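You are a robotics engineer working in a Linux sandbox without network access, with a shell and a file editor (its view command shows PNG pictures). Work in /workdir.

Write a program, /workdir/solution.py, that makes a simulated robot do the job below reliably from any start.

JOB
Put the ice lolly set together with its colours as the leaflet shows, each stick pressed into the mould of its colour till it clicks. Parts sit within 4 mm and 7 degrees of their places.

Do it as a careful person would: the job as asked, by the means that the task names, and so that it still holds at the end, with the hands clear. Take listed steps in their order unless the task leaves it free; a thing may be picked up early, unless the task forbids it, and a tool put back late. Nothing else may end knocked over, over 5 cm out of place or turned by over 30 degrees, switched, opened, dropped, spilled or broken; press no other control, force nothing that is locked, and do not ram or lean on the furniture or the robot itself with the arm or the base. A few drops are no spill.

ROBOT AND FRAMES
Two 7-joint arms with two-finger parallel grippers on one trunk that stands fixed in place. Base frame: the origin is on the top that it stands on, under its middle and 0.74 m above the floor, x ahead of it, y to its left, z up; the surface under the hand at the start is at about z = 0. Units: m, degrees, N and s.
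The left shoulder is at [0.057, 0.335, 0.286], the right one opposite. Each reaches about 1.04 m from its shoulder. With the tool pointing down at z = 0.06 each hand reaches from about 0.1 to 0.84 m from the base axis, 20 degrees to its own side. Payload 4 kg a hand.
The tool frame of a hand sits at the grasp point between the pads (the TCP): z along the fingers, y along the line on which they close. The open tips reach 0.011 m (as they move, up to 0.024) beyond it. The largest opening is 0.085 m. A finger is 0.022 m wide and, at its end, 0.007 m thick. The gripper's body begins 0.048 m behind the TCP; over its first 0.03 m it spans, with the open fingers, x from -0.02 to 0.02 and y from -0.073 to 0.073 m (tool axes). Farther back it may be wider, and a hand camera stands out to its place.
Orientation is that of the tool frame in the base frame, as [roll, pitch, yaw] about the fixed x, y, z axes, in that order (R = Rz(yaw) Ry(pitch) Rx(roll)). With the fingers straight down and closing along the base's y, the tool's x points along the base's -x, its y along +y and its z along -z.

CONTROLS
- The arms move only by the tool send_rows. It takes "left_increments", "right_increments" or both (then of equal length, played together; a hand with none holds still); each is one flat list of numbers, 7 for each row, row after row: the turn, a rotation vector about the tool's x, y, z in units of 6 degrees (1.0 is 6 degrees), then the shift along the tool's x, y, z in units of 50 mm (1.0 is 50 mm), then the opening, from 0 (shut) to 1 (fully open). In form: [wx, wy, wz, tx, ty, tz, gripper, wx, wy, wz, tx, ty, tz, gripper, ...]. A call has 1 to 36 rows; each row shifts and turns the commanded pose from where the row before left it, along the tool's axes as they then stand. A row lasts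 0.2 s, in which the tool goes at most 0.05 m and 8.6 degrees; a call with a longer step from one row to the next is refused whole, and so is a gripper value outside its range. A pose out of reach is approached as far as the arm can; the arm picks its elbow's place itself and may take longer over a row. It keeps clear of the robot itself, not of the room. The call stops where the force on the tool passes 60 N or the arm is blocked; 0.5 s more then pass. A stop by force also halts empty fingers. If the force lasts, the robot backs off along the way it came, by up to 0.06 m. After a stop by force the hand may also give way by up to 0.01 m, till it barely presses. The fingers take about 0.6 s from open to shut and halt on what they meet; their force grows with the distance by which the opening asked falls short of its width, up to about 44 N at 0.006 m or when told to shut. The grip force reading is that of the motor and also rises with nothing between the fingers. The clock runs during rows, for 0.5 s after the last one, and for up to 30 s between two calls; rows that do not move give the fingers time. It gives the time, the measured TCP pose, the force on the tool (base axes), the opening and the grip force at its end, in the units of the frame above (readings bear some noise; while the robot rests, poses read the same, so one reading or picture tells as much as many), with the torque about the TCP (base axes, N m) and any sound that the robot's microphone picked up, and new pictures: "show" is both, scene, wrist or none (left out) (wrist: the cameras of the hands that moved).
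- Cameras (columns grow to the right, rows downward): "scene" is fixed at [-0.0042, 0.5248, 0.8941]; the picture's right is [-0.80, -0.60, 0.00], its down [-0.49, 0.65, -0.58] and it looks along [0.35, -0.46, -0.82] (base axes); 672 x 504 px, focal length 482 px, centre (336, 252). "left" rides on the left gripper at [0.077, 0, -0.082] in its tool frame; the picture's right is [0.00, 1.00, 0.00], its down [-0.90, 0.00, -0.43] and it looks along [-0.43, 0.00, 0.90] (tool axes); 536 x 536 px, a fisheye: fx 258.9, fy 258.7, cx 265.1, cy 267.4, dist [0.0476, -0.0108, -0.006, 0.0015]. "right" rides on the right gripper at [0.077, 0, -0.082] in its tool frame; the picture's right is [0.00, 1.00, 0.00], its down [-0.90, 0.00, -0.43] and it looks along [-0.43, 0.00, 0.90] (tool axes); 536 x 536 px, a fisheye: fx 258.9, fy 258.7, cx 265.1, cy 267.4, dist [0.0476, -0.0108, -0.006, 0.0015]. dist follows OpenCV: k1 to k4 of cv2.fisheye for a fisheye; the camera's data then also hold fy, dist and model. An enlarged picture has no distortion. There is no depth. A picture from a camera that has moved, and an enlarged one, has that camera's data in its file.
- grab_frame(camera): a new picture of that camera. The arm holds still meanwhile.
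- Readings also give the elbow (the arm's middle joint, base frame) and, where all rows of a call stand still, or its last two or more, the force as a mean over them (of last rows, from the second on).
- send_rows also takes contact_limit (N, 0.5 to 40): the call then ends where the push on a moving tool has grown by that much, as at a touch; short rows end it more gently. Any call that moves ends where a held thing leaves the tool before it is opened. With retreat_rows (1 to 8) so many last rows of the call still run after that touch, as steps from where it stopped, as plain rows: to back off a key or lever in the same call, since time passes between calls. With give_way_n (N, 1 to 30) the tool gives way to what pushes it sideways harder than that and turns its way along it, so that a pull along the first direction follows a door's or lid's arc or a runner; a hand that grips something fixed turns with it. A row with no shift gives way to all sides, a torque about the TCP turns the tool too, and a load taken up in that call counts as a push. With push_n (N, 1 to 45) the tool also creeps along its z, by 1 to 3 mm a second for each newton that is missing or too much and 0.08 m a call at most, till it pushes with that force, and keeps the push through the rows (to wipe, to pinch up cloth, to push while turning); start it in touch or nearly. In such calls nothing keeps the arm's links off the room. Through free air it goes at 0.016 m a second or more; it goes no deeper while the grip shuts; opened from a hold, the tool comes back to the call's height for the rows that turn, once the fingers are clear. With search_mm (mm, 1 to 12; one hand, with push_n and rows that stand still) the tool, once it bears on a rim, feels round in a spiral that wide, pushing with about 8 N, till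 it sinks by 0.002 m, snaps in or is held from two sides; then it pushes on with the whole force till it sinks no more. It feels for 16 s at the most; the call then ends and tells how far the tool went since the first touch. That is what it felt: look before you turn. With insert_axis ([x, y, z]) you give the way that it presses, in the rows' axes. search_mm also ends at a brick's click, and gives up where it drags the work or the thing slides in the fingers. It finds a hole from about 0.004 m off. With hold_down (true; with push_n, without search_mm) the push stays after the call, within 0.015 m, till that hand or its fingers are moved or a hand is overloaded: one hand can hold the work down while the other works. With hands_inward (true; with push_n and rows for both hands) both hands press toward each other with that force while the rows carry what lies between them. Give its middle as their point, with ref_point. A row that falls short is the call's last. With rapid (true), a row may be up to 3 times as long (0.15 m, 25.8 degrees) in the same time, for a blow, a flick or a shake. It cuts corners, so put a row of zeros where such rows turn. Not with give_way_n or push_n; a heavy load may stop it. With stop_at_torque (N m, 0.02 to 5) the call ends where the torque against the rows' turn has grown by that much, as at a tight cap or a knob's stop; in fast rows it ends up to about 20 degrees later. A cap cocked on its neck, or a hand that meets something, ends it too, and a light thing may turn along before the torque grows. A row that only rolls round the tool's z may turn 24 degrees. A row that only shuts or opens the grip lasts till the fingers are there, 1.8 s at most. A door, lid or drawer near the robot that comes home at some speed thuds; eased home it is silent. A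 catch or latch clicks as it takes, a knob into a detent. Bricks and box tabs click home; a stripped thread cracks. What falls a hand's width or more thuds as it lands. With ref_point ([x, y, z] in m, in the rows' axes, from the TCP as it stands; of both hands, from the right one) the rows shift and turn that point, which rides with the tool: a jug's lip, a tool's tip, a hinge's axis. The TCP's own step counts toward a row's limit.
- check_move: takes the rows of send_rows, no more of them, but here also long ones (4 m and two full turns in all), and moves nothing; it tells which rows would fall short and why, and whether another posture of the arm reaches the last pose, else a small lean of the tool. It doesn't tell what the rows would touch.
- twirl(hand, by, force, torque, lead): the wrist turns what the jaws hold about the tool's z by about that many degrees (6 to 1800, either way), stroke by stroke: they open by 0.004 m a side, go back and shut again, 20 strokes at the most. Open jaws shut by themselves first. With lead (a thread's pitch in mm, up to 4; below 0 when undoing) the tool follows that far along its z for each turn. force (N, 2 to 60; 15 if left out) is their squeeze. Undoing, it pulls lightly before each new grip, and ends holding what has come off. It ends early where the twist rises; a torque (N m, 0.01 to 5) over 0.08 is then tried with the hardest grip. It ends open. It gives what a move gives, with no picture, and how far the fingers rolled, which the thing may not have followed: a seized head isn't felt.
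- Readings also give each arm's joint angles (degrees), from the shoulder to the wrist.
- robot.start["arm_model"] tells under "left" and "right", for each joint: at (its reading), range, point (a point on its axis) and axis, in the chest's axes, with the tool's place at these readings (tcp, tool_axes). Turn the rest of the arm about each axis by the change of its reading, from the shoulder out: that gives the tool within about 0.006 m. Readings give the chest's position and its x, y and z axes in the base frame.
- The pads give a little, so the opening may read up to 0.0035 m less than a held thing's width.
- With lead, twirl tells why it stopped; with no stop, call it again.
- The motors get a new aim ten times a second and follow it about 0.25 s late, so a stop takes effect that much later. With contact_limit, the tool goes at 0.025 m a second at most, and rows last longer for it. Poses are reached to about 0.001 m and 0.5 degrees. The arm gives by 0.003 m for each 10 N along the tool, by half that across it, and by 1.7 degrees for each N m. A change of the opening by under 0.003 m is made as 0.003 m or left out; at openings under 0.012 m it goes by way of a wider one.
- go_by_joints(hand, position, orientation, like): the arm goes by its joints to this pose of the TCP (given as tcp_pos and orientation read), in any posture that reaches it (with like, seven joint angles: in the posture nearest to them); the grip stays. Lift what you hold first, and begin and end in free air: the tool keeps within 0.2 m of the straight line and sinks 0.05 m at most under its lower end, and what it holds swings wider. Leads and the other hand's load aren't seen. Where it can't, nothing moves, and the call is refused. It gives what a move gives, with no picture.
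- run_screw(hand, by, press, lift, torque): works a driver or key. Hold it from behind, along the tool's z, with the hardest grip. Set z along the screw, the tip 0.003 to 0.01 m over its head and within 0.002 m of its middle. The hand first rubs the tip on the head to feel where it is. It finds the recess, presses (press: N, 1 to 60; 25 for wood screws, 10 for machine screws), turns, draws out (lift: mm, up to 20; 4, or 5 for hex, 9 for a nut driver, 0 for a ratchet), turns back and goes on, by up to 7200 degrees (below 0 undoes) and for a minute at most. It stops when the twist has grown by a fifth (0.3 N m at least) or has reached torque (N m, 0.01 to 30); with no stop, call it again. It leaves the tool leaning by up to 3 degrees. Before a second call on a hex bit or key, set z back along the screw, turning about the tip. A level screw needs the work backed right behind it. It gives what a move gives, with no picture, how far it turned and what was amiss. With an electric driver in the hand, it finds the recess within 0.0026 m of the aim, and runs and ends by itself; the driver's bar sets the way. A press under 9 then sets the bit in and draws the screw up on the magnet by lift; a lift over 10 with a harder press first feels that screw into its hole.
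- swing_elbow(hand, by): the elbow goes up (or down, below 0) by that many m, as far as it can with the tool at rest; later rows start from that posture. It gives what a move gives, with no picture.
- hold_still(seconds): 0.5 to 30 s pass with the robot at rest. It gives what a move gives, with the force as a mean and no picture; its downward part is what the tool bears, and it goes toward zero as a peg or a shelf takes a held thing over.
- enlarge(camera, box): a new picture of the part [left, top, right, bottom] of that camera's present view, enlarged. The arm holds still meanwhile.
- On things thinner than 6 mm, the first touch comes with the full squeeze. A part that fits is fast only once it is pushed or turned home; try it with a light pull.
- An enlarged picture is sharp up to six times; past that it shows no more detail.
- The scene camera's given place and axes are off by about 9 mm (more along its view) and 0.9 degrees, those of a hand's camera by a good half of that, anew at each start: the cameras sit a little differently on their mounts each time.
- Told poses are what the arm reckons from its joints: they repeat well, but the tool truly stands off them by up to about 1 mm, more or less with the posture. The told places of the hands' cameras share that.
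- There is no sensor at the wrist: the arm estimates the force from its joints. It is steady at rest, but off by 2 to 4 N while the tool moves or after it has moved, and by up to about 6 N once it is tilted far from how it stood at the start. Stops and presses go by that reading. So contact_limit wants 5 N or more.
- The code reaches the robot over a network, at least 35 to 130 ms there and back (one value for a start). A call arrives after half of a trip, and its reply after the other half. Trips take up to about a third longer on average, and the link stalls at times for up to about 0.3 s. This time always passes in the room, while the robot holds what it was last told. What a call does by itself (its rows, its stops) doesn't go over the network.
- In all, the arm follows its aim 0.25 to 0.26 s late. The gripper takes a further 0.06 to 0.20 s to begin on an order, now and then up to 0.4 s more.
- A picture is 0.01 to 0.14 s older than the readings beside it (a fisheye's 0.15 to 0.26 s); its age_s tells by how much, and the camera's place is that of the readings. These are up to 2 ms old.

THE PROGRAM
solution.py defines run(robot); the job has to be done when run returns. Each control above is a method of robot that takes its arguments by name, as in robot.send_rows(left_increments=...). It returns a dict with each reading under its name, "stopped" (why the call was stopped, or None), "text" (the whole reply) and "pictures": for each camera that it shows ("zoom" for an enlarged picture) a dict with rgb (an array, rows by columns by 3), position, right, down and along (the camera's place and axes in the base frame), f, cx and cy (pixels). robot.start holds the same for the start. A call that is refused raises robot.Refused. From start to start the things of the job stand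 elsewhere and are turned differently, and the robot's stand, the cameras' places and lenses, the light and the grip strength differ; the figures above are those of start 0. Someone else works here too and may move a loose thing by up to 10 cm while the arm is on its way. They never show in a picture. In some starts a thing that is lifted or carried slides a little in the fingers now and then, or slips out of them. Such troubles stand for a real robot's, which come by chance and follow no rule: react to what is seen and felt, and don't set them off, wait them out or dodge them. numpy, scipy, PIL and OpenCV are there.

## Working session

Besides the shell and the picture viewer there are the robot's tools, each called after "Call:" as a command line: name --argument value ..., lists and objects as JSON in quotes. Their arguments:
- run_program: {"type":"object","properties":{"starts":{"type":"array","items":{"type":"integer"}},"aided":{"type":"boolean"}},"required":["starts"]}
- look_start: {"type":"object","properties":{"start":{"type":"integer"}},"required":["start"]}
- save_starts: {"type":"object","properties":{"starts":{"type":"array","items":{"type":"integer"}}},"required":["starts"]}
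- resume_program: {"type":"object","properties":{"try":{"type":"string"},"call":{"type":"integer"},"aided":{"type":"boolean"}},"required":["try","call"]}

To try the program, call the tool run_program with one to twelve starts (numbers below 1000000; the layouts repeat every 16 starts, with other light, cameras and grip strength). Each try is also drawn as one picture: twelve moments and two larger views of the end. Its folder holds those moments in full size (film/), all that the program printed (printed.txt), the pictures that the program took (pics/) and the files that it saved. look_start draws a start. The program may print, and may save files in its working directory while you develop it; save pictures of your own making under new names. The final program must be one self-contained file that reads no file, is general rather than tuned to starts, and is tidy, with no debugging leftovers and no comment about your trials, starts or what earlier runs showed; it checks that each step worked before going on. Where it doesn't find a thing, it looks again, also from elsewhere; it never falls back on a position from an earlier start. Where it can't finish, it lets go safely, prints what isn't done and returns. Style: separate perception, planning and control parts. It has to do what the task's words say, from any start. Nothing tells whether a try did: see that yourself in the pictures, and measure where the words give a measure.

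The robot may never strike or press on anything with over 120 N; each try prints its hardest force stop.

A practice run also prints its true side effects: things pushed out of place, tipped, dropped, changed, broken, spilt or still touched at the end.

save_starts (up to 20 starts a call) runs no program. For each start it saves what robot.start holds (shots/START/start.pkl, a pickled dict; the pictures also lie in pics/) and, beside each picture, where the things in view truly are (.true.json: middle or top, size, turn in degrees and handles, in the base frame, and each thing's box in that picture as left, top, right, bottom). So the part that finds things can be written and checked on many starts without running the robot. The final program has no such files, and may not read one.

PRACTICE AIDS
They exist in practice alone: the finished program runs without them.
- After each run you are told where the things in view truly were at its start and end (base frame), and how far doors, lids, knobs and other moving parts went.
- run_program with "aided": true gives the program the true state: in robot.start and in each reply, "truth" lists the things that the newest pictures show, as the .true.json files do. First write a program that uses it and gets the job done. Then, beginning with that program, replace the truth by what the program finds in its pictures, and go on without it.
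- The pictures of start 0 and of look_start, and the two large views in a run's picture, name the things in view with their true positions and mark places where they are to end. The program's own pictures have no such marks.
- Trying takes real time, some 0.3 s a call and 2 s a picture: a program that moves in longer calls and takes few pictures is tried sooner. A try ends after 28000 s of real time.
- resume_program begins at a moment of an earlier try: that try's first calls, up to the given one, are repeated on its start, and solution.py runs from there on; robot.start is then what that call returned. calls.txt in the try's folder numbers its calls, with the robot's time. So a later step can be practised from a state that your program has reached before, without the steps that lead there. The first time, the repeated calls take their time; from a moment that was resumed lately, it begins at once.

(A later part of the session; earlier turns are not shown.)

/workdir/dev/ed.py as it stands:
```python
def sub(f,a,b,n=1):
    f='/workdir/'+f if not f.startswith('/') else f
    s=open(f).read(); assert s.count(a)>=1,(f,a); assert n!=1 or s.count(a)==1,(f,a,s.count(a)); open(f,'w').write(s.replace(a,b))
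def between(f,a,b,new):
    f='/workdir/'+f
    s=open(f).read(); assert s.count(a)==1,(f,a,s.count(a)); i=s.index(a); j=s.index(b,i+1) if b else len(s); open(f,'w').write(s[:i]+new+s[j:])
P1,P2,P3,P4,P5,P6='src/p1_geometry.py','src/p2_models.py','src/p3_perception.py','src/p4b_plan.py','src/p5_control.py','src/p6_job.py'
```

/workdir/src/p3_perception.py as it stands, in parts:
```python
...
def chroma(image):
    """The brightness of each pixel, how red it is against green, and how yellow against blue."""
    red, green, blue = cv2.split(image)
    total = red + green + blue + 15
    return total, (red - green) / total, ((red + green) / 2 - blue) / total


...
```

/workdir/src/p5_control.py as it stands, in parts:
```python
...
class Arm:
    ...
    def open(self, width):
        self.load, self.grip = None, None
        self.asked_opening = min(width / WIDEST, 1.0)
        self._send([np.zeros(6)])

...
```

```bash
cd /workdir && cat src/p5_control.py && grep -n "def edge_offsets" -A40 src/p3_perception.py
```

```text
# ======================================================================================
# Control
# ======================================================================================

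LIGHT_PUSH, TOUCH, BUMP = 5.0, 6.0, 14.0


class Arm:
    """One arm with its gripper and camera. `readings` is shared by both arms."""

    def __init__(self, robot, hand, readings):
        self.robot, self.hand, self.readings = robot, hand, readings
        self.mount = Slack(.006, .6)
        self.asked_opening = 1.0
        self.load, self.grip = None, None
        self.heard_click = False

    @property
    def pose(self):
        pose = moved(*self.readings[f'{self.hand}_tcp_pos'])
        pose[:3, :3] = Rotation.from_euler(
            'xyz', self.readings[f'{self.hand}_orientation'], degrees=True).as_matrix()
        return pose

    @property
    def joints(self):
        return np.array(self.readings[f'{self.hand}_joint angles'])

    @property
    def width(self):
        return min(max(self.readings[f'{self.hand}_gripper_width'], 0.0), WIDEST)

    def body(self):
        """The hand with what it holds, in the tool frame."""
        load = self.load.kind.solid.placed(inverse(self.grip.pose)) if self.load else Boxes()
        return gripper(self.width) + load

    def grips(self, width):
        """Whether the shut fingers stand as far apart as a thing of that width holds them."""
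        return max(.0015, width - .006) < self.width < width + .006

    def _note(self, reply):
        self.readings.update({key: value for key, value in reply.items() if key != 'pictures'})
        self.heard_click |= 'snap' in reply['text'] or 'click' in reply['text']
        if self.load:
            self.load.pose = self.pose @ inverse(self.grip.pose)
            if self.width < max(.0015, self.grip.width - .008):
                dropped, self.load, self.grip = self.load, None, None
                dropped.lost = True
                # The fingers may have shut in the part's mouth, where any move aside would drag it along.
                self.feel(moved(z=.05) @ self.pose, BUMP)
                raise Dropped(f'the {dropped.name} slipped out of the {self.hand} hand')
        return reply

    def _send(self, steps, **options):
        rows = [float(number) for step in steps for number in (*step, self.asked_opening)]
        return self._note(self.robot.send_rows(**{f'{self.hand}_increments': rows}, **options))

    def travel(self, stop, linkage):
        """Goes by the joints to a stop; if that is refused, follows the same way in straight steps."""
        orientation = Rotation.from_matrix(stop.pose[:3, :3]).as_euler('xyz', degrees=True)
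        try:
            self._note(self.robot.go_by_joints(hand=self.hand, position=stop.pose[:3, 3].tolist(),
                                               orientation=orientation.tolist(), like=stop.joints.tolist()))
        except self.robot.Refused:
            count = 2 + int(np.abs(stop.joints - self.joints).max() / 15)
            for pose in [*linkage.forward(np.linspace(self.joints, stop.joints, count))[2][1:-1], stop.pose]:
                self.settle(pose, .002)
        if difference(self.pose, stop.pose)[0] > .02:
            raise Trouble(f'the {self.hand} arm was stopped on its way')

    def glide(self, target, stride=0.02, **options):
        """Goes straight to a pose, by a stride and a turn to match in each row."""
        way = inverse(self.pose) @ target
        turn = rotation_vector(way)
        strides = max(length(way[:3, 3]) / stride, math.degrees(length(turn)) / min(5, 1000 * stride), 1)
        count = min(36, math.ceil(strides))
        steps = [(*np.degrees(turn / count) / 6,
                  *Rotation.from_rotvec(-turn * row / count).apply(way[:3, 3]) / count / .05)
                 for row in range(count)]
        return self._send(steps, **options)

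    def settle(self, target, tolerance=0.0003):
        """Glides warily to a pose, and again until the readings agree with it."""
        for _ in range(4):
            distance, angle = difference(self.pose, target)
            if distance < tolerance and angle < 1000 * tolerance or self.feel(target, BUMP, .005)['stopped']:
                break
        if difference(self.pose, target)[0] > .004:
            raise Trouble(f'the {self.hand} arm does not get where it should')

    def feel(self, target, force=TOUCH, stride=.004):
        """Glides slowly to a pose, but only till the hand meets a force."""
        return self.glide(target, stride, contact_limit=force)

    def rise(self, height):
        self.glide(moved(z=height) @ self.pose, .012)

    def open(self, width):
        self.load, self.grip = None, None
        self.asked_opening = min(width / WIDEST, 1.0)
        self._send([np.zeros(6)])

    def shut(self):
        self.asked_opening = 0.0
        self._send([np.zeros(6)] * 2)

    def hold(self, thing, pose):
        """Notes that the fingers hold a thing, which now has that pose."""
        self.load, thing.pose = thing, pose
        self.grip = Grip(inverse(pose) @ self.pose, self.width, self.width, 0)

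    def picture(self):
        return self.robot.grab_frame(camera=self.hand)['pictures'][self.hand]

    def enlargement(self, square):
        return self.robot.enlarge(camera=self.hand, box=square)['pictures']['zoom']


class Body:
    """Both arms, each moved along planned ways."""

    def __init__(self, robot, things):
        readings = dict(robot.start)
        self.arms = {hand: Arm(robot, hand, readings) for hand in SIDE}
        self.planner = Planner(robot.start, self.arms, things)

    def go(self, arm, stop):
        if difference(arm.pose, stop.pose)[0] > .002 or np.abs(arm.joints - stop.joints).max() > 10:
            for waypoint in self.planner.route(arm.hand, stop):
                arm.travel(waypoint, self.planner.linkages[arm.hand])

    def park(self, arm):
        self.go(arm, self.planner.parking[arm.hand])

    def go_alone(self, arm, stop):
        self.park(self.arms[OTHER[arm.hand]])
        self.go(arm, stop)

    def view(self, arm, picture=None):
        blockers = sum(map(self.planner.arm_boxes, self.arms), STAND)
        return View(picture or arm.picture(), arm.mount, blockers)

    def close_views(self, arm, thing):
        """A wide view, and an enlarged one of a thing in it unless that is large enough."""
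        wide = self.view(arm)
        square = wide.square_round(apply(thing.pose, thing.kind.points))
        if square[2] - square[0] > 300:
            return [wide]
        wide.enlarged_for = thing
        return [wide, View(arm.enlargement(square), arm.mount, wide.blockers, wide.gains)]
270:def edge_offsets(view, colour, pixels, normals, creases, reach):
271-    """How far along each normal the likeliest edge of a colour lies; NaN where there is none."""
272-    steps = np.arange(-reach - 2, reach + 2.1, .5)
273-    grid = (pixels[:, None] + normals[:, None] * steps[:, None]).astype(np.float32)
274-    shades = cv2.remap(view.image, grid, None, cv2.INTER_CUBIC)
275-    own = cv2.remap(likeness(colour)[view.labels], grid, None, cv2.INTER_LINEAR)
276-    slope = length(shades[:, 2:] - shades[:, :-2])
277-    before, here, after = slope[:, 2:-4], slope[:, 3:-3], slope[:, 4:-2]
278-    inside, outside = own[:, :-8], own[:, 8:]
279-    if colour in COLOURS and view.grain > 1.2:
280-        # A glossy flank mirrors what is behind it and keeps only a tinge of its own colour.
281-        _, a, b = chroma(shades * view.gains)
282-        hue = math.radians(np.mean(HUES[colour][:2]))
283-        tinge = a * math.cos(hue) + b * math.sin(hue)
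284-        pale = np.hypot(a, b)[:, :-8] < .2
285-        inside = np.where(pale, np.maximum(inside, np.minimum((tinge[:, :-8] - tinge[:, 8:]) / .04 - 1, .6)), inside)
286-    merit = np.sqrt(here) * (1.1 + inside)
287-    merit *= np.where(creases[:, None], 1.1 + outside, 1 + np.clip(inside - outside, 0, 2))
288-    merit *= (here >= before) & (here >= after) & (here > 3 + 1.5 * minimum_filter1d(slope, 11)[:, 3:-3])
289-    merit *= np.exp(-.5 * (steps[4:-4] / (.7 * reach)) ** 2)
290-    best = np.arange(len(pixels)), merit.argmax(1)
291-    bend = np.minimum(before[best] - 2 * here[best] + after[best], -1e-6)
292-    offsets = steps[4:-4][best[1]] + .25 * np.clip((before[best] - after[best]) / bend, -2, 2)
293-    return np.where(merit[best] > 0, offsets, np.nan)
294-
295-
296-# How far a part may be from where it is expected: along and about the axes of the fit's pivot.
297-RESTING = np.array([.03, .03, .0003, *np.radians([.1, .1, 20])])
298-LOOSE = np.array([.03, .03, .01, *np.radians([10, 10, 20])])
299-SEATED = np.array([.002, .002, .001, *np.radians([1, 1, 2])])
300-PINCHED = np.array([.003, .001, .003, *np.radians([2, 5, 1])])
301-ASKEW = np.array([.003, .001, .003, *np.radians([10, 5, 2])])
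302-OFFERED = np.array([.003, .003, .003, *np.radians([3, 3, 3])])
303-# Other starts for a poor match: along and across the thing in units of its radius, and turned.
304-SHAKES = [(0, 0, 0), *itertools.product((0, -.12, .12, -.24, .24), (0, -.06, .06), (-10, 10))]
305-# How far the stand may have been nudged along and across itself since it was last seen.
306-STAND_SHIFTS = [(0, 0), (-.004, 0), (.004, 0), (-.008, 0), (.008, 0), (0, -.003), (0, .003)]
307-# How a held part may have moved: its swing between the pads, its rocking on them, and its slide.
308-SMALL_SLIPS = [*itertools.product((0, -7, 7), [0], (0, -.005, .005, .01)), (0, -3, 0), (0, 3, 0)]
309-LARGE_SLIPS = [*itertools.product((-15, 15, -25, 25, -45, 45, -70, 70), [0], (-.004, .006))]
310-
```

```bash
cd /workdir && cp -r src bak/ctx12_start && python - <<'E'
exec(open('/workdir/dev/ed.py').read())
sub(P3,"total = red + green + blue + 15","total = np.maximum(red + green + blue, 0) + 15")
E
cat src/p2_models.py; cat /tmp/mv.py
```

```text
# ======================================================================================
# Models of the parts and of the robot
# ======================================================================================

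# Where a part can be pinched: the middle of the pads, the line on which they close, the width
# there, how far the finger tips may pass that middle, how much less it is liked, and by which
# angles the pads may stand askew.
Pinch = namedtuple('Pinch', 'point axis width depths penalty skews', defaults=[(0,)])
X_AXIS, Y_AXIS, Z_AXIS = np.eye(3)


def ring(size_x, size_y, radius, z, x=0.0, y=0.0):
    """The outline of a level rounded rectangle, anticlockwise."""
    angles = np.radians(np.add.outer([0, 90, 180, 270], [0, 30, 60, 90]))
    sides = np.array([[1, 1], [-1, 1], [-1, -1], [1, -1]])
    centres = sides * [size_x / 2 - radius, size_y / 2 - radius] + [x, y]
    flat = centres[:, None] + radius * np.stack([np.cos(angles), np.sin(angles)], axis=-1)
    return np.column_stack([flat.reshape(-1, 2), np.full(16, z)])


def slab(size_x, size_y, radius, bottom, top, x=0.0, y=0.0):
    return np.vstack([ring(size_x, size_y, radius, z, x, y) for z in (bottom, top)])


def bevelled(size_x, size_y, radius, bottom, top, x=0.0, bevel=.0005):
    """A slab with its upper and lower edges taken off."""
    return np.vstack([slab(size_x, size_y, radius, bottom + bevel, top - bevel, x),
                      slab(size_x - 2 * bevel, size_y - 2 * bevel, radius - bevel, bottom, top, x)])


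def bounding(hulls):
    return sum((box(*np.column_stack([hull.min(0), hull.max(0)])) for hull in hulls), Boxes())


def grating(size_x, size_y, top, hole_x, hole_y, radius, pitch_x, pitch_y):
    """The boxes of a plate with two rows of three holes, and the rims of those holes."""
    xs, ys = (-pitch_x, 0, pitch_x), (-pitch_y, pitch_y)

    def bars(size, hole, middles):
        return np.reshape([-size / 2, *np.add.outer(middles, (-hole / 2, hole / 2)).ravel(), size / 2], (-1, 2))

    boxes = ([box(bar, (-size_y / 2, size_y / 2), (0, top)) for bar in bars(size_x, hole_x, xs)]
             + [box((-size_x / 2, size_x / 2), bar, (0, top)) for bar in bars(size_y, hole_y, ys)])
    return sum(boxes, Boxes()), [ring(hole_x, hole_y, radius, top, x, y) for x in xs for y in ys]


class Kind:
    """The shape of a part: convex hulls, the rims of its openings, and how it can lie."""

    def __init__(self, name, hulls, core, cell, *, boxes=None, rims=(), rim_depth=0.0, creases=(),
                 lips=(), rests=(np.eye(4),), pinches=(), backing=Boxes()):
        self.name, self.hulls, self.rims, self.pinches = name, hulls, rims, pinches
        self.core, self.cell, self.rim_depth, self.creases = np.array(core), cell, rim_depth, creases
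        self.lips, self.small = lips, cell < .005
        self.solid = boxes or bounding(hulls)
        self.boxes = self.solid + backing
        self.points = np.vstack(hulls)
        self.radius = length(self.points - self.core).max()
        self.flip = moved(z=self.points[:, 2].min() + self.points[:, 2].max()) @ turned('x', 180)
        leans = [turned(axis, angle) for axis in 'xy' for angle in (40, 140) if self.small]
        self.attitudes = [moved(z=-apply(turn, self.points)[:, 2].min()) @ turn for turn in (*rests, *leans)]
        self.rests = self.attitudes[:len(rests)]

    def at_rest(self, pose):
        """The way of lying on the table that a pose is close to, or None."""
        for rest in (rest @ twin for rest in self.rests for twin in (np.eye(4), HALF_TURN)):
            lying = turned('z', heading(pose @ inverse(rest))) @ rest
            offset = apply(pose, self.core) - apply(lying, self.core)
            if angle_between(pose[2, :3], rest[2, :3]) < 7 and abs(offset[2]) < .0045:
                return moved(*offset[:2]) @ lying
        return None


END_X, PEG_Y, FLOOR_Z, END_HEIGHT, RACK_Z = 0.112, 0.03, 0.005, 0.045, 0.0507
MOULD_X, MOULD_Y, MOULD_HEIGHT = 0.066, 0.033, 0.08

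BASE_HALF = (box((-.131, .131), (.061, .064), (0, .01)) + box((.128, .131), (-.064, .064), (0, .01))
             + box((END_X - .0116, END_X + .0116), (-.0486, .0486), (0, .015)))
BASE = Kind(
    'base', [slab(.262, .128, .007, 0, .010)]
    + [bevelled(.0232, .0972, .001, FLOOR_Z, .015, x) for x in (-END_X, END_X)], (0, 0, .005), .008,
    boxes=box((-.131, .131), (-.064, .064), (0, FLOOR_Z)) + BASE_HALF + BASE_HALF.placed(HALF_TURN),
    rims=[ring(.0172, .0912, .0003, .015, x) for x in (-END_X, END_X)])

END = Kind(
    'end', [bevelled(.016, .09, .001, 0, END_HEIGHT)]
    + [np.vstack([slab(.008, .008, .004, END_HEIGHT, .053, 0, y),
                  ring(.0055, .0055, .00275, .056, 0, y)]) for y in (-PEG_Y, PEG_Y)],
    (0, 0, .03), .004, rests=[np.eye(4), turned('y', 90), turned('x', 90)],
    creases=[ring(.0155, .0895, .001, END_HEIGHT - .0003)],
    pinches=[Pinch((0, 0, .033), X_AXIS, .016, [.011], 0)]
    + [Pinch((0, y, .033), X_AXIS, .016, [.011], 1.5) for y in (-.03, .03)]
    + [Pinch((0, y, .0225), Z_AXIS, END_HEIGHT, [.005], 1) for y in (-.011, .011)])

RACK_PLATE, RACK_WINDOWS = grating(.246, .112, .005, .045, .025, .006, MOULD_X, MOULD_Y)
RACK = Kind(
    'rack', [slab(.246, .112, .006, 0, .005), slab(.07, .012, .002, .005, .0265)], (0, 0, .004), .006,
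    boxes=RACK_PLATE + box((-.035, .035), (-.006, .006), (0, .027)), rims=RACK_WINDOWS, rim_depth=.005,
    pinches=[Pinch((0, 0, .018), Y_AXIS, .012, [.010, .006], 0)])

MOULD = Kind(
    'mould', [np.vstack([ring(.028, .008, .001, 0), ring(.0352, .0152, .0045, .0015),
                         ring(.0385, .0185, .006, .005), ring(.046, .026, .007, MOULD_HEIGHT)])],
    (0, 0, .06), .004, rims=[ring(.042, .022, .005, MOULD_HEIGHT)], lips=[ring(.044, .024, .006, MOULD_HEIGHT)],
    creases=[ring(.0457, .0257, .007, MOULD_HEIGHT - .0002)],
    boxes=box((-.023, .023), (-.013, .013), (.04, .08)) + box((-.021, .021), (-.011, .011), (0, .04)),
    rests=[np.eye(4), turned('x', 87), turned('y', 87), turned('x', 180)],
    pinches=[Pinch((0, 0, .069), Y_AXIS, .0255, [.008], 0),
             Pinch((0, 0, .069), X_AXIS, .0455, [.008], .5),
             Pinch((0, 0, .018), Y_AXIS, .021, [.008], 1),
             Pinch((0, 0, .018), X_AXIS, .041, [.007], 1)])

STICK = Kind(
    'stick', [np.vstack([slab(.026, .012, .0037, .004, .0335), ring(.022, .008, .002, .036)]),
              slab(.05, .03, .007, 0, .004), slab(.039, .019, .006, -.005, .001),
              slab(.011, .004, .001, -.056, 0)], (0, 0, .012), .004,
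    rests=[turned('x', 106), turned('x', 77), turned('y', 110), turned('y', 71), np.eye(4),
           turned('x', 180)],
    pinches=[Pinch((0, 0, .020), Y_AXIS, .012, [.012], 0),
             Pinch((0, 0, .022), X_AXIS, .026, [.010], 2),
             Pinch((0, 0, -.036), X_AXIS, .011, [.009, .005], 0, (0, -14, 14, -24, 24)),
             Pinch((0, 0, -.048), X_AXIS, .011, [.009, .005], 1, (0, -14, 14, -24, 24)),
             Pinch((0, 0, -.036), Y_AXIS, .004, [.009, .005], 1),
             Pinch((0, 0, -.003), X_AXIS, .05, [.008], 3)]
    + [Pinch((x, 0, -.0005), Z_AXIS, .009, [.007, .003], 4, (0, -14, 14)) for x in (-.027, .027)])

BLOCK_BODY, BLOCK_HOLES = grating(.212, .108, .062, .04, .02, .003, .072, .029)
BLOCK = Kind('draining block', [slab(.212, .108, .004, 0, .062)], (0, 0, .05), .008,
             boxes=BLOCK_BODY, rims=BLOCK_HOLES)

# The leaflet's frame: at the middle of its lower edge, x to the reader's right, y away from them.
# It is a tent card with its back to the wall.
LEAFLET_WIDTH, LEAFLET_LENGTH, LEAFLET_LEAN = 0.42, 0.30, turned('x', -29.5)
LEAFLET_FACE = box((-LEAFLET_WIDTH / 2, LEAFLET_WIDTH / 2), (0, .002), (0, LEAFLET_LENGTH))
LEAFLET = Kind(
    'leaflet', LEAFLET_FACE.placed(LEAFLET_LEAN).corners(), apply(LEAFLET_LEAN, (0, 0, .04)), .016,
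    boxes=LEAFLET_FACE.placed(LEAFLET_LEAN),
    backing=box((-.2, .2), (0, .07), (0, LEAFLET_LENGTH)).placed(LEAFLET_LEAN)
    + box((-.2, .2), (.08, .17), (0, .14)) + box((-2, 2), (.21, 1), (0, 2)))
# Points on its lower part, and points round that part, where the table shows rather than the wall.
LEAFLET_PROBES = (
    apply(LEAFLET_LEAN, [(x, 0, up) for x in np.linspace(-.2, .2, 15) for up in (.015, .04, .08, .12)]),
    np.array([(x, y, 0) for x in np.linspace(-.21, .21, 15) for y in (-.012, -.028)]
             + [apply(LEAFLET_LEAN, (side * x, 0, up))
                for side in (-1, 1) for x in (.222, .238, .255) for up in (.01, .025, .04, .06, .08)]))
# The middles of the six colour patches in its picture from above: back row first, from the left.
KEY_PATCHES = apply(LEAFLET_LEAN, [(x, 0, up) for up in (.0635, .028) for x in (.066, .1015, .137)])

# The arms' columns and the mast between them.
STAND = (box((.01, .11), (.28, .38), (0, .33)) + box((.01, .11), (-.38, -.28), (0, .33))
         + sum((box((-x, x), (-y, y), (0, .07)) for x, y in ((.05, .026), (.04, .04), (.026, .05))), Boxes())
         + box((-.12, .072), (-.028, .028), (.06, .097))
         + box((-.022, .022), (-.022, .022), (0, 1.2)).placed(moved(0, 0, .09) @ turned('y', -13)))
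CAMERA_PLACE = np.array([0.077, 0.0, -0.082])
WIDEST = 0.085


def finger_reach(width):
    """How far the finger tips stand beyond the TCP at an opening."""
    return math.sqrt(.05715 ** 2 - (width / 2 - .0049) ** 2) - .0329


def gripper(width):
    """The hand with its cameras, in the tool frame."""
    tip, half = finger_reach(width), width / 2
    finger = (box((-.011, .011), (half, half + .007), (tip - .038, tip))
              + box((-.011, .011), (half + .005, half + .013), (tip - .038, tip - .006))
              + box((-.016, .016), (half, half + .033), (tip - .058, tip - .038))
              + box((-.019, .019), (.01, .062 + .14 * width), (-.1, tip - .056)))
    return (finger + finger.placed(HALF_TURN) + box((-.02, .02), (-.042, .042), (-.1, -.048))
            + box((-.043, .043), (-.043, .043), (-.17, -.1))
            + box((.04, .1), (-.016, .016), (-.118, -.08))
            + box((-.056, -.03), (-.02, .02), (-.12, -.083))
            + box((0, .082), (-.046, .046), (-.168, -.14)))


class Thing:
    """A thing in the room. Its pose is None until it is found; its seat is relative to the base."""

    def __init__(self, kind, colour, name=None):
        self.kind, self.colour, self.name = kind, colour, name or f'{colour} {kind.name}'
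        self.pose, self.lost = None, True
        self.seat, self.seated, self.has_been_seated = np.eye(4), False, False

    @property
    def core(self):
        return apply(self.pose, self.kind.core)

    @property
    def top(self):
        return 0.0 if self.pose is None else apply(self.pose, self.kind.points)[:, 2].max()

    def boxes(self):
        return Boxes() if self.pose is None else self.kind.boxes.placed(self.pose)


def boxes_of(things):
    return sum((thing.boxes() for thing in things), Boxes())


class Trouble(Exception):
    """A step that did not work out."""


class Barred(Trouble):
    """An arm has no clear way to a stop."""


class Misfit(Trouble):
    """A part did not go into its seat as it was held."""


class Dropped(Trouble):
    """A part fell, and may have upset others."""


class Missing(Trouble):
    """A search for a thing was in vain."""
import sys;sys.path.insert(0,'/workdir/dev')
from lib import *
N=list(map(int,sys.argv[2:]));V=load_views(sys.argv[1],max(N),keep=lambda n,d:n in N);ims=[]
for n in N:
    im=cv2.resize(np.clip(V[n].image,0,255).astype(np.uint8),(480,480),interpolation=cv2.INTER_AREA);cv2.putText(im,str(n),(5,25),0,.8,(255,255,0),2);ims.append(im)
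while len(ims)%4: ims.append(np.zeros_like(ims[0]))
cv2.imwrite('/tmp/m.png',np.vstack([np.hstack(ims[i:i+4]) for i in range(0,len(ims),4)])[...,::-1])
```

```bash
cd /workdir && cat runs/027_start73/printed.txt | head -40; grep -n -i "drag\|draw_out\|set_aside\|shed" runs/027_start73/log.txt | head -30; cat dev/dbg.py | head -120
```

```text
Looking everything over: the second end slipped out of the right hand.
Looking everything over: the green mould slipped out of the left hand.
Looking everything over: the purple mould slipped out of the left hand.
Looking everything over: there is no way to bring the purple mould to its place.
The set is put together.
227:  666 DRAG purple mould ('right', array([ 56.4, -20.5,   0. ]))
251:  734 DRAG purple mould ('right', array([ 56.4, -20.5,   0. ]))
275:  798 DRAG purple mould ('right', array([ 56.4, -20.5,   0. ]))
299:  861 DRAG purple mould ('right', array([ 56.4, -20.5,   0. ]))
336:  936 DRAG purple mould ('right', array([ 56.4, -20.5,   0. ]))


# ---- development harness ----
import pickle, re, time, traceback
_LOG = open('log.txt', 'w'); _T0 = time.time(); _N = [0]; _STATE = {}
np.set_printoptions(precision=1, suppress=True, linewidth=200)
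def log(*a):
    print('%5.0f' % _STATE.get('t', 0), *a, file=_LOG, flush=True)
def _ps(p):
    return '(%.1f %.1f %.1f|%.1f %.1f %.1f)' % (*(p[:3, 3] * 1e3), *Rotation.from_matrix(p[:3, :3]).as_euler('xyz', degrees=True))
def _draw(view, fits):
    im = np.clip(view.image, 0, 255).astype(np.uint8)
    im = cv2.resize(im, None, fx=2, fy=2, interpolation=cv2.INTER_CUBIC)
    for f in fits:
        p, w, _ = outline(view, f.thing.kind, f.pose, 5)
        if len(p):
            for q, h in zip(view.pixels(p), view.hidden(p, f.others)):
                if view.framing(q): cv2.circle(im, tuple(int(z) for z in ((q + .5) * 2 - .5) * 16), 16, (0, 255, 255) if h else (255, 0, 255), -1, cv2.LINE_AA, 4)
    return im
class _Robot:
    def __init__(s, r): s.r, s.start, s.Refused, s.n = r, r.start, r.Refused, 0
    def __getattr__(s, name):
        def call(**k):
            try: rep = getattr(s.r, name)(**k)
            except s.r.Refused as e:
                log('  REFUSED', name, str(e)[:200]); raise
            s.n += 1; _STATE['t'] = rep.get('time_s', _STATE.get('t', 0))
            h = k.get('hand') or k.get('camera') or ('left' if 'left_increments' in k else 'right')
            opts = {a: b for a, b in k.items() if a in ('contact_limit', 'push_n', 'search_mm')}
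            heard = [l for l in rep['text'].split('\n') if 'heard' in l]
            if name not in ('grab_frame', 'enlarge') and (opts and opts.get('contact_limit') != BUMP or heard or rep.get('stopped') or _STATE.get('all')):
                log('   #%d' % s.n, name[:4], h[0], opts, np.array(rep[h + '_tcp_pos']) * 1e3, 'F', np.array(rep[h + '_contact_force']), 'w%.1f' % (rep[h + '_gripper_width'] * 1e3), re.sub(r'stopped in |\(.* hand\)|;.*|the force on the tool changed by as much as was asked', '', rep.get('stopped') or '')[:90], *heard)
            _STATE['n'] = s.n
            return rep
        return call
def _wrap(cls, name, before=None, after=None):
    old = getattr(cls, name)
    def new(self, *a, **k):
        t = time.process_time()
        if before: before(self, *a, **k)
        r = old(self, *a, **k)
        if after: after(self, r, time.process_time() - t, *a, **k)
        return r
    setattr(cls, name, new)
def _view(self, v, dt, arm, picture=None):
    if isinstance(v, list):
        if len(v) < 2: return
        v = v[1]
    _N[0] += 1; v.no = _N[0]; v.fits = []; _STATE['views'].append(v)
    for w in _STATE['views'][:-3]:
        _flush(w)
    _STATE['views'] = _STATE['views'][-3:]
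    pickle.dump(dict(told=v.told, focus=v.focus, centre=v.centre, distortion=v.distortion, mount=v.mount.shift, gains=v.gains, hand=arm.hand, tool=arm.pose, width=arm.width,
                     blockers=(v.blockers.poses, v.blockers.halves), image=cv2.imencode('.png', np.clip(v.image + .5, 0, 255).astype(np.uint8))[1], load=arm.load and arm.load.name,
                     things={t.name: (t.pose, t.seated) for t in _STATE['scene'].things}, joints={h: a.joints for h, a in self.arms.items()}), _STATE['vf']); _STATE['vf'].flush()
def _flush(v):
    if v.fits: cv2.imwrite('v%03d.jpg' % v.no, _draw(v, v.fits)[..., ::-1], [1, 80])
def _fit(tag):
    def after(self, f, dt, *a, **k):
        if f is None: return log('  ', tag, a[0].name, 'none %.1fs' % dt)
        for v in f.views[-2:]: v.fits.append(f)
        d = difference(f.pose, f.pivot @ f.from_pivot)
        log('  ', tag, f.thing.name, 'v%d' % f.views[-1].no, 'q%.2f f%.2f n%d' % (f.quality, f.firmness, len(f.misses)), _ps(f.pose), 'shift', f.shift * [1e3, 1e3, 1e3, 57.3, 57.3, 57.3, 1], '%.1fs' % dt if dt > .5 else '')
    return after
_STATE['views'] = []; _STATE['vf'] = open('views.pkl', 'wb')
_wrap(Body, 'view', after=_view); _wrap(Body, 'close_views', after=_view)
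_wrap(Scene, 'refit', after=_fit('refit')); _wrap(Scene, 'held_fit', after=_fit('held')); _wrap(Scene, 'best_fit', after=_fit('best'))
_old_fitted = Scene.fitted
def _fitted(self, thing, pose, views, spread=RESTING, *a):
    f = _old_fitted(self, thing, pose, views, spread, *a)
    if not a and spread[0] in (SEATED[0], LOOSE[0] / 3): _fit('seated')(self, f, 0)
    if a and a[0] == (8, 5, 3, 2) and len(f.misses) > 40 and f.shown > .5 and f.quality < .4: _fit('DOUBT')(self, f, 0)
    return f
Scene.fitted = _fitted
def _pinch(th, g):
    return min(range(len(th.kind.pinches)), key=lambda i: abs(th.kind.pinches[i].width - g.width) + length(g.pose[:3, 3] - th.kind.pinches[i].point) / 10)
def _vs(th, v):
    return v and '%s p%d lean%.0f pen%.0f' % (v.hand, _pinch(th, v.grip), angle_between((v.pose @ v.grip.pose)[:3, 2], -UP), v.grip.penalty)
_wrap(Planner, 'transfer', after=lambda s, p, dt, th, *a: th in s.things and log('PLAN #%d' % _STATE['n'], th.name, p and ('%.1f' % p.cost, _vs(th, p.picking), p.handover and _vs(th, p.handover.taking), _vs(th, p.placing)), '%.1fs' % dt))
_wrap(Scout, 'look_at', before=lambda s, p, *a, **k: log(' look_at', p * 1e3))
_wrap(Scout, 'locate', before=lambda s, t, *a, **k: log('LOCATE', t.name))
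_wrap(Handler, 'insert', before=lambda s, arm, goal: log('  insert', _ps(arm.load.pose), 'goal', _ps(goal)), after=lambda s, r, dt, arm, goal: log('  inserted', r, (arm.load.pose[:3, 3] - goal[:3, 3]) * 1e3))
_wrap(Scene, 'calibrate', after=lambda s, r, dt, views: log('  calibrated', [m.shift * [1e3, 1e3, 1e3, 57.3, 57.3, 57.3] for m in {v.mount for v in views}]))
_wrap(Planner, 'drag', after=lambda s, d, dt, th, *a: log('DRAG', th.name, d and (d.hand, d.way * 1e3)))
_wrap(Scout, 'notice_absent', after=lambda s, r, dt, v: r and log('  ABSENT v%d' % v.no, [t.name for t in r]))
_print = print
def print(*a, **k):
    if not k: log('PRINT', *a)
    _print(*a, **k)
_run = run
_wrap(Scene, '__init__', after=lambda s, *a: _STATE.update(scene=s))
def run(robot):
    try:
        _run(_Robot(robot))
    except Exception:
        log(traceback.format_exc()); _print(traceback.format_exc()[-600:])
    for v in _STATE['views']: _flush(v)
    log('END real %.0f cpu %.0f' % (time.time() - _T0, time.process_time()))
```

```bash
cd /workdir && sed -n 215,256p runs/027_start73/log.txt | cut -c1-220; sed -n 330,365p runs/027_start73/log.txt | cut -c1-220; OMP_NUM_THREADS=1 python /tmp/mv.py runs/027_start73 120 124 129 147
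```

```text
  656    seated green mould v122 q0.65 f0.84 n246 (246.2 171.8 5.3|2.4 -2.1 -92.7) shift [ 0.4 -1.1  0.2 -2.2 -2.3  2.  -0.3] 
  656    seated blue mould v122 q0.63 f0.77 n266 (237.8 108.9 5.0|0.7 0.1 -94.5) shift [-0.8 -0.6 -0.   0.1 -0.7  0.2 -0.1] 
  656    seated blue mould v122 q0.63 f0.77 n267 (238.7 107.3 5.0|1.4 -1.1 -94.5) shift [-0.6 -0.9 -0.1 -1.2 -1.3  0.2 -0.2] 
  656 LOCATE purple mould
  656  look_at [380. 140.   0.]
  666    seated purple mould v124 q0.00 f0.19 n81 (231.5 43.6 5.5|0.3 -0.1 -94.7) shift [-1.3  0.2  0.5 -0.2 -0.3  0.1  0.1] 
  666    seated purple mould v124 q0.00 f0.24 n81 (231.9 42.7 5.9|0.4 -1.3 -93.5) shift [-0.9  0.4  0.8 -1.3 -0.3  1.3  0. ] 
  666    best purple mould v124 q0.82 f0.93 n159 (360.4 167.1 15.0|87.7 -14.2 174.0) shift [ -1.8   1.7 -10.6   0.8  14.2   0.7   0.1] 2.0s
  666 PLAN #405 purple mould None 0.1s
  666 PLAN #405 purple mould None 0.8s
  666 PLAN #405 purple mould None 0.5s
  666 PLAN #405 purple mould None 0.6s
  666 DRAG purple mould ('right', array([ 56.4, -20.5,   0. ]))
  704    #410 send r {'contact_limit': 6.0} [368.6 236.8  58.9] F [ 1.1 -0.5  0.6] w0.0 row 27 : 
  708    #412 send r {'push_n': 5.0} [425.3 215.2  37.5] F [-1.3  1.1  0.1] w0.0 
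  710  look_at [270.8 106.7   5. ]
  724    refit rack v127 q0.85 f0.88 n976 (272.1 104.1 50.4|-0.0 -0.0 -94.8) shift [ 1.3 -2.6 -0.3 -0.   0.  -0.1 -0. ] 
  724    seated red mould v127 q0.70 f0.81 n260 (310.0 165.9 4.4|-0.6 -0.1 -94.9) shift [ 0.  -1.1 -0.6 -0.1  0.6 -0.1 -0.3] 
  724    seated red mould v127 q0.68 f0.78 n259 (308.5 166.3 4.4|-1.7 0.1 -94.8) shift [-0.3 -1.  -0.6  0.2  1.6  0.  -0.3] 
  724    seated orange mould v127 q0.83 f0.89 n286 (305.0 100.0 4.2|0.8 -0.3 -94.3) shift [-0.8 -1.  -0.8 -0.3 -0.8  0.6 -0.1] 
  724    seated orange mould v127 q0.83 f0.91 n286 (306.0 100.0 4.1|1.5 -0.2 -94.2) shift [-0.6 -1.  -0.9 -0.3 -1.5  0.6 -0.1] 
  724    seated yellow mould v127 q0.80 f0.82 n278 (299.4 34.8 4.8|0.7 0.0 -94.6) shift [-0.7 -0.7 -0.2 -0.  -0.7  0.3 -0.1] 
  724    seated yellow mould v127 q0.81 f0.82 n280 (301.1 34.7 4.8|2.0 0.0 -94.6) shift [-0.4 -0.7 -0.2 -0.1 -2.   0.3 -0.1] 
  724    seated green mould v127 q0.62 f0.84 n243 (245.3 172.7 3.6|0.9 -0.2 -93.9) shift [-0.5  0.4 -1.4 -0.3 -0.9  1.  -0.4] 
  724    seated green mould v127 q0.64 f0.82 n242 (245.6 172.4 3.3|1.3 -0.5 -93.5) shift [-0.5  0.4 -1.8 -0.6 -1.3  1.4 -0.5] 
  724    seated blue mould v127 q0.64 f0.84 n275 (235.8 106.9 4.4|-1.7 0.2 -94.5) shift [-1.7 -0.4 -0.6  0.4  1.6  0.3 -0.1] 
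  724    seated blue mould v127 q0.65 f0.86 n276 (235.5 106.9 4.3|-1.9 0.2 -94.6) shift [-1.8 -0.4 -0.8  0.4  1.8  0.2 -0.1] 
  724 LOCATE purple mould
  724  look_at [360. 220.   0.]
  734    seated purple mould v129 q0.00 f0.37 n142 (231.2 40.6 6.0|0.9 -0.1 -94.5) shift [-3.3 -0.3  1.  -0.2 -0.9  0.3  0.2] 
  734    seated purple mould v129 q0.00 f0.37 n144 (231.5 40.6 6.7|0.7 -0.3 -94.6) shift [-2.9 -0.1  1.7 -0.4 -0.7  0.3  0.1] 
  734    best purple mould v129 q0.74 f0.74 n186 (362.0 163.4 14.9|87.0 0.0 173.9) shift [-2.8  0.3 -0.1  0.  -0.  -0.   0.2] 2.8s
  734 PLAN #429 purple mould None 0.1s
  734 PLAN #429 purple mould None 0.9s
  734 PLAN #429 purple mould None 0.5s
  734 PLAN #429 purple mould None 0.6s
  734 DRAG purple mould ('right', array([ 56.4, -20.5,   0. ]))
  766    #433 send r {'contact_limit': 6.0} [369.5 232.8  58.5] F [ 1.9 -0.6  0.8] w0.0 row 28 : 
  770    #435 send r {'push_n': 5.0} [427.1 211.   36. ] F [-0.6  1.  -0.5] w0.0 
  772  look_at [272.1 104.1   5. ]
  786    refit rack v132 q0.75 f0.81 n934 (271.9 104.6 50.6|-0.1 -0.1 -94.8) shift [-0.2  0.5 -0.1 -0.1  0.1  0.  -0. ] 
  786    seated red mould v132 q0.64 f0.73 n257 (309.8 166.8 4.1|-0.6 0.2 -94.8) shift [ 0.2 -1.1 -0.9  0.2  0.6 -0.  -0.2] 
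  936    seated purple mould v147 q0.00 f0.34 n139 (225.1 40.4 7.6|-5.3 -0.7 -95.1) shift [-2.7 -1.   2.4 -0.3  5.3 -0.2  0. ] 
  936    best purple mould v147 q0.84 f0.91 n185 (361.8 161.3 14.2|86.6 -11.4 172.7) shift [ -1.    1.2 -10.3   1.9  11.2  -0.1   0.2] 1.2s
  936 PLAN #507 purple mould None 0.1s
  936 PLAN #507 purple mould None 0.9s
  936 PLAN #507 purple mould None 0.5s
  936 PLAN #507 purple mould None 0.6s
  936 DRAG purple mould ('right', array([ 56.4, -20.5,   0. ]))
  967    #511 send r {'contact_limit': 6.0} [371.6 229.9  58.2] F [-0.8 -0.1  0.9] w0.0 row 28 : 
  972    #513 send r {'push_n': 5.0} [428.3 208.7  35.8] F [-0.1 -0.5 -0.3] w0.0 
  974  look_at [271.9 104.6   5. ]
  980    DOUBT purple mould v148 q0.12 f0.43 n47 (362.5 161.5 14.3|86.6 -11.4 174.2) shift [-0.8  0.4  0.  -0.   0.   1.5  0. ] 
  980   ABSENT v148 ['purple mould']
  983    DOUBT purple mould v149 q0.09 f0.31 n80 (363.7 161.9 14.3|86.6 -11.4 177.6) shift [-3.2  1.2  0.  -0.   0.   4.9  0.1] 
  983   ABSENT v149 ['purple mould']
  988    DOUBT purple mould v150 q0.07 f0.20 n59 (363.1 161.4 14.3|86.6 -11.4 178.2) shift [-4.3  0.7  0.   0.  -0.   5.5  0.1] 
  988   ABSENT v150 ['purple mould']
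  988    refit rack v150 q0.86 f0.93 n937 (272.1 104.7 50.5|-0.0 -0.0 -94.8) shift [ 0.2  0.1 -0.2 -0.   0.   0.1 -0. ] 
  988    seated red mould v150 q0.75 f0.82 n257 (310.1 167.1 4.4|-0.6 0.1 -95.1) shift [ 0.2 -0.7 -0.6  0.2  0.5 -0.3 -0.4] 
  988    seated red mould v150 q0.74 f0.82 n258 (309.3 167.5 4.3|-1.2 0.4 -95.1) shift [-0.  -0.6 -0.7  0.5  1.1 -0.3 -0.3] 
  988    seated orange mould v150 q0.90 f0.96 n284 (304.2 101.4 3.8|0.2 0.3 -94.5) shift [-1.1 -0.8 -1.2  0.3 -0.2  0.3 -0.1] 
  988    seated orange mould v150 q0.87 f0.91 n284 (305.1 102.5 3.7|0.9 1.1 -94.3) shift [-0.8 -0.6 -1.4  1.1 -0.9  0.5 -0.1] 
  988    seated yellow mould v150 q0.80 f0.82 n273 (298.9 35.4 4.8|0.3 0.1 -94.7) shift [-0.9 -0.9 -0.2  0.1 -0.3  0.1 -0.1] 
  988    seated yellow mould v150 q0.82 f0.85 n274 (300.5 34.9 4.7|1.5 -0.1 -94.6) shift [-0.5 -1.  -0.3 -0.2 -1.4  0.2 -0.1] 
  988    seated green mould v150 q0.56 f0.80 n245 (244.6 173.8 3.7|0.4 0.1 -94.1) shift [-0.6  0.5 -1.3  0.1 -0.4  0.7 -0.3] 
  988    seated green mould v150 q0.60 f0.82 n245 (244.0 174.8 3.2|0.1 0.6 -93.7) shift [-0.9  0.9 -1.8  0.6 -0.2  1.1 -0.4] 
  988    seated blue mould v150 q0.64 f0.75 n274 (236.9 107.1 4.2|-0.7 0.2 -94.7) shift [-1.6 -0.5 -0.8  0.2  0.7  0.1 -0.3] 
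  988    seated blue mould v150 q0.65 f0.74 n275 (236.9 107.8 3.8|-0.8 0.6 -94.9) shift [-1.6 -0.4 -1.2  0.7  0.7 -0.1 -0.2] 
  988 LOCATE purple mould
  988  look_at [380. 220.   0.]
  998    seated purple mould v152 q0.00 f0.35 n134 (232.9 42.0 5.9|0.2 -0.2 -94.5) shift [-1.   0.6  0.9 -0.2 -0.2  0.3  0.1] 
  998    seated purple mould v152 q0.00 f0.29 n135 (231.6 41.4 6.2|-0.8 0.7 -94.5) shift [-1.3 -1.   1.2  0.8  0.8  0.3  0.2] 
  998    best purple mould v152 q0.84 f0.98 n168 (384.7 156.6 19.2|0.1 87.0 82.0) shift [-1.   3.3  0.2 -0.   0.   1.7  0. ] 0.9s
  998 PLAN #530 purple mould ('8.7', 'left p0 lean57 pen0', None, 'left p0 lean30 pen0') 0.3s
 1015    refit purple mould v154 q0.81 f0.84 n284 (383.6 160.1 18.8|0.5 87.1 82.3) shift [-1.   3.5 -0.2 -0.1  0.  -0.1 -0.4] 
 1019    refit purple mould v156 q0.84 f0.86 n508 (383.6 159.9 18.7|0.8 87.1 82.6) shift [ 0.1 -0.1 -0.3 -0.1  0.1 -0.  -0.5] 
 1025    #546 send l {'contact_limit': 6.0} [395.  240.7  29.9] F [-0.9  0.4 -0.2] w48.0 Traceback (most recent call last):
  File "/tmp/mv.py", line 3, in <module>
    N=list(map(int,sys.argv[2:]));V=load_views(sys.argv[1],max(N),keep=lambda n,d:n in N);ims=[]
                                    ~~~~~~~~~~^^^^^^^^^^^^^^^^^^^^^^^^^^^^^^^^^^^^^^^^^^^
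  File "/workdir/dev/lib.py", line 45, in load_views
    out=[None];f=open(f'/workdir/runs/{run}/views.pkl','rb');mounts={}
                 ~~~~^^^^^^^^^^^^^^^^^^^^^^^^^^^^^^^^^^^^^^^
FileNotFoundError: [Errno 2] No such file or directory: '/workdir/runs/runs/027_start73/views.pkl'
```

```bash
cd /workdir && OMP_NUM_THREADS=1 python /tmp/mv.py 027_start73 123 124 129 147
```

```text
(no output)
```

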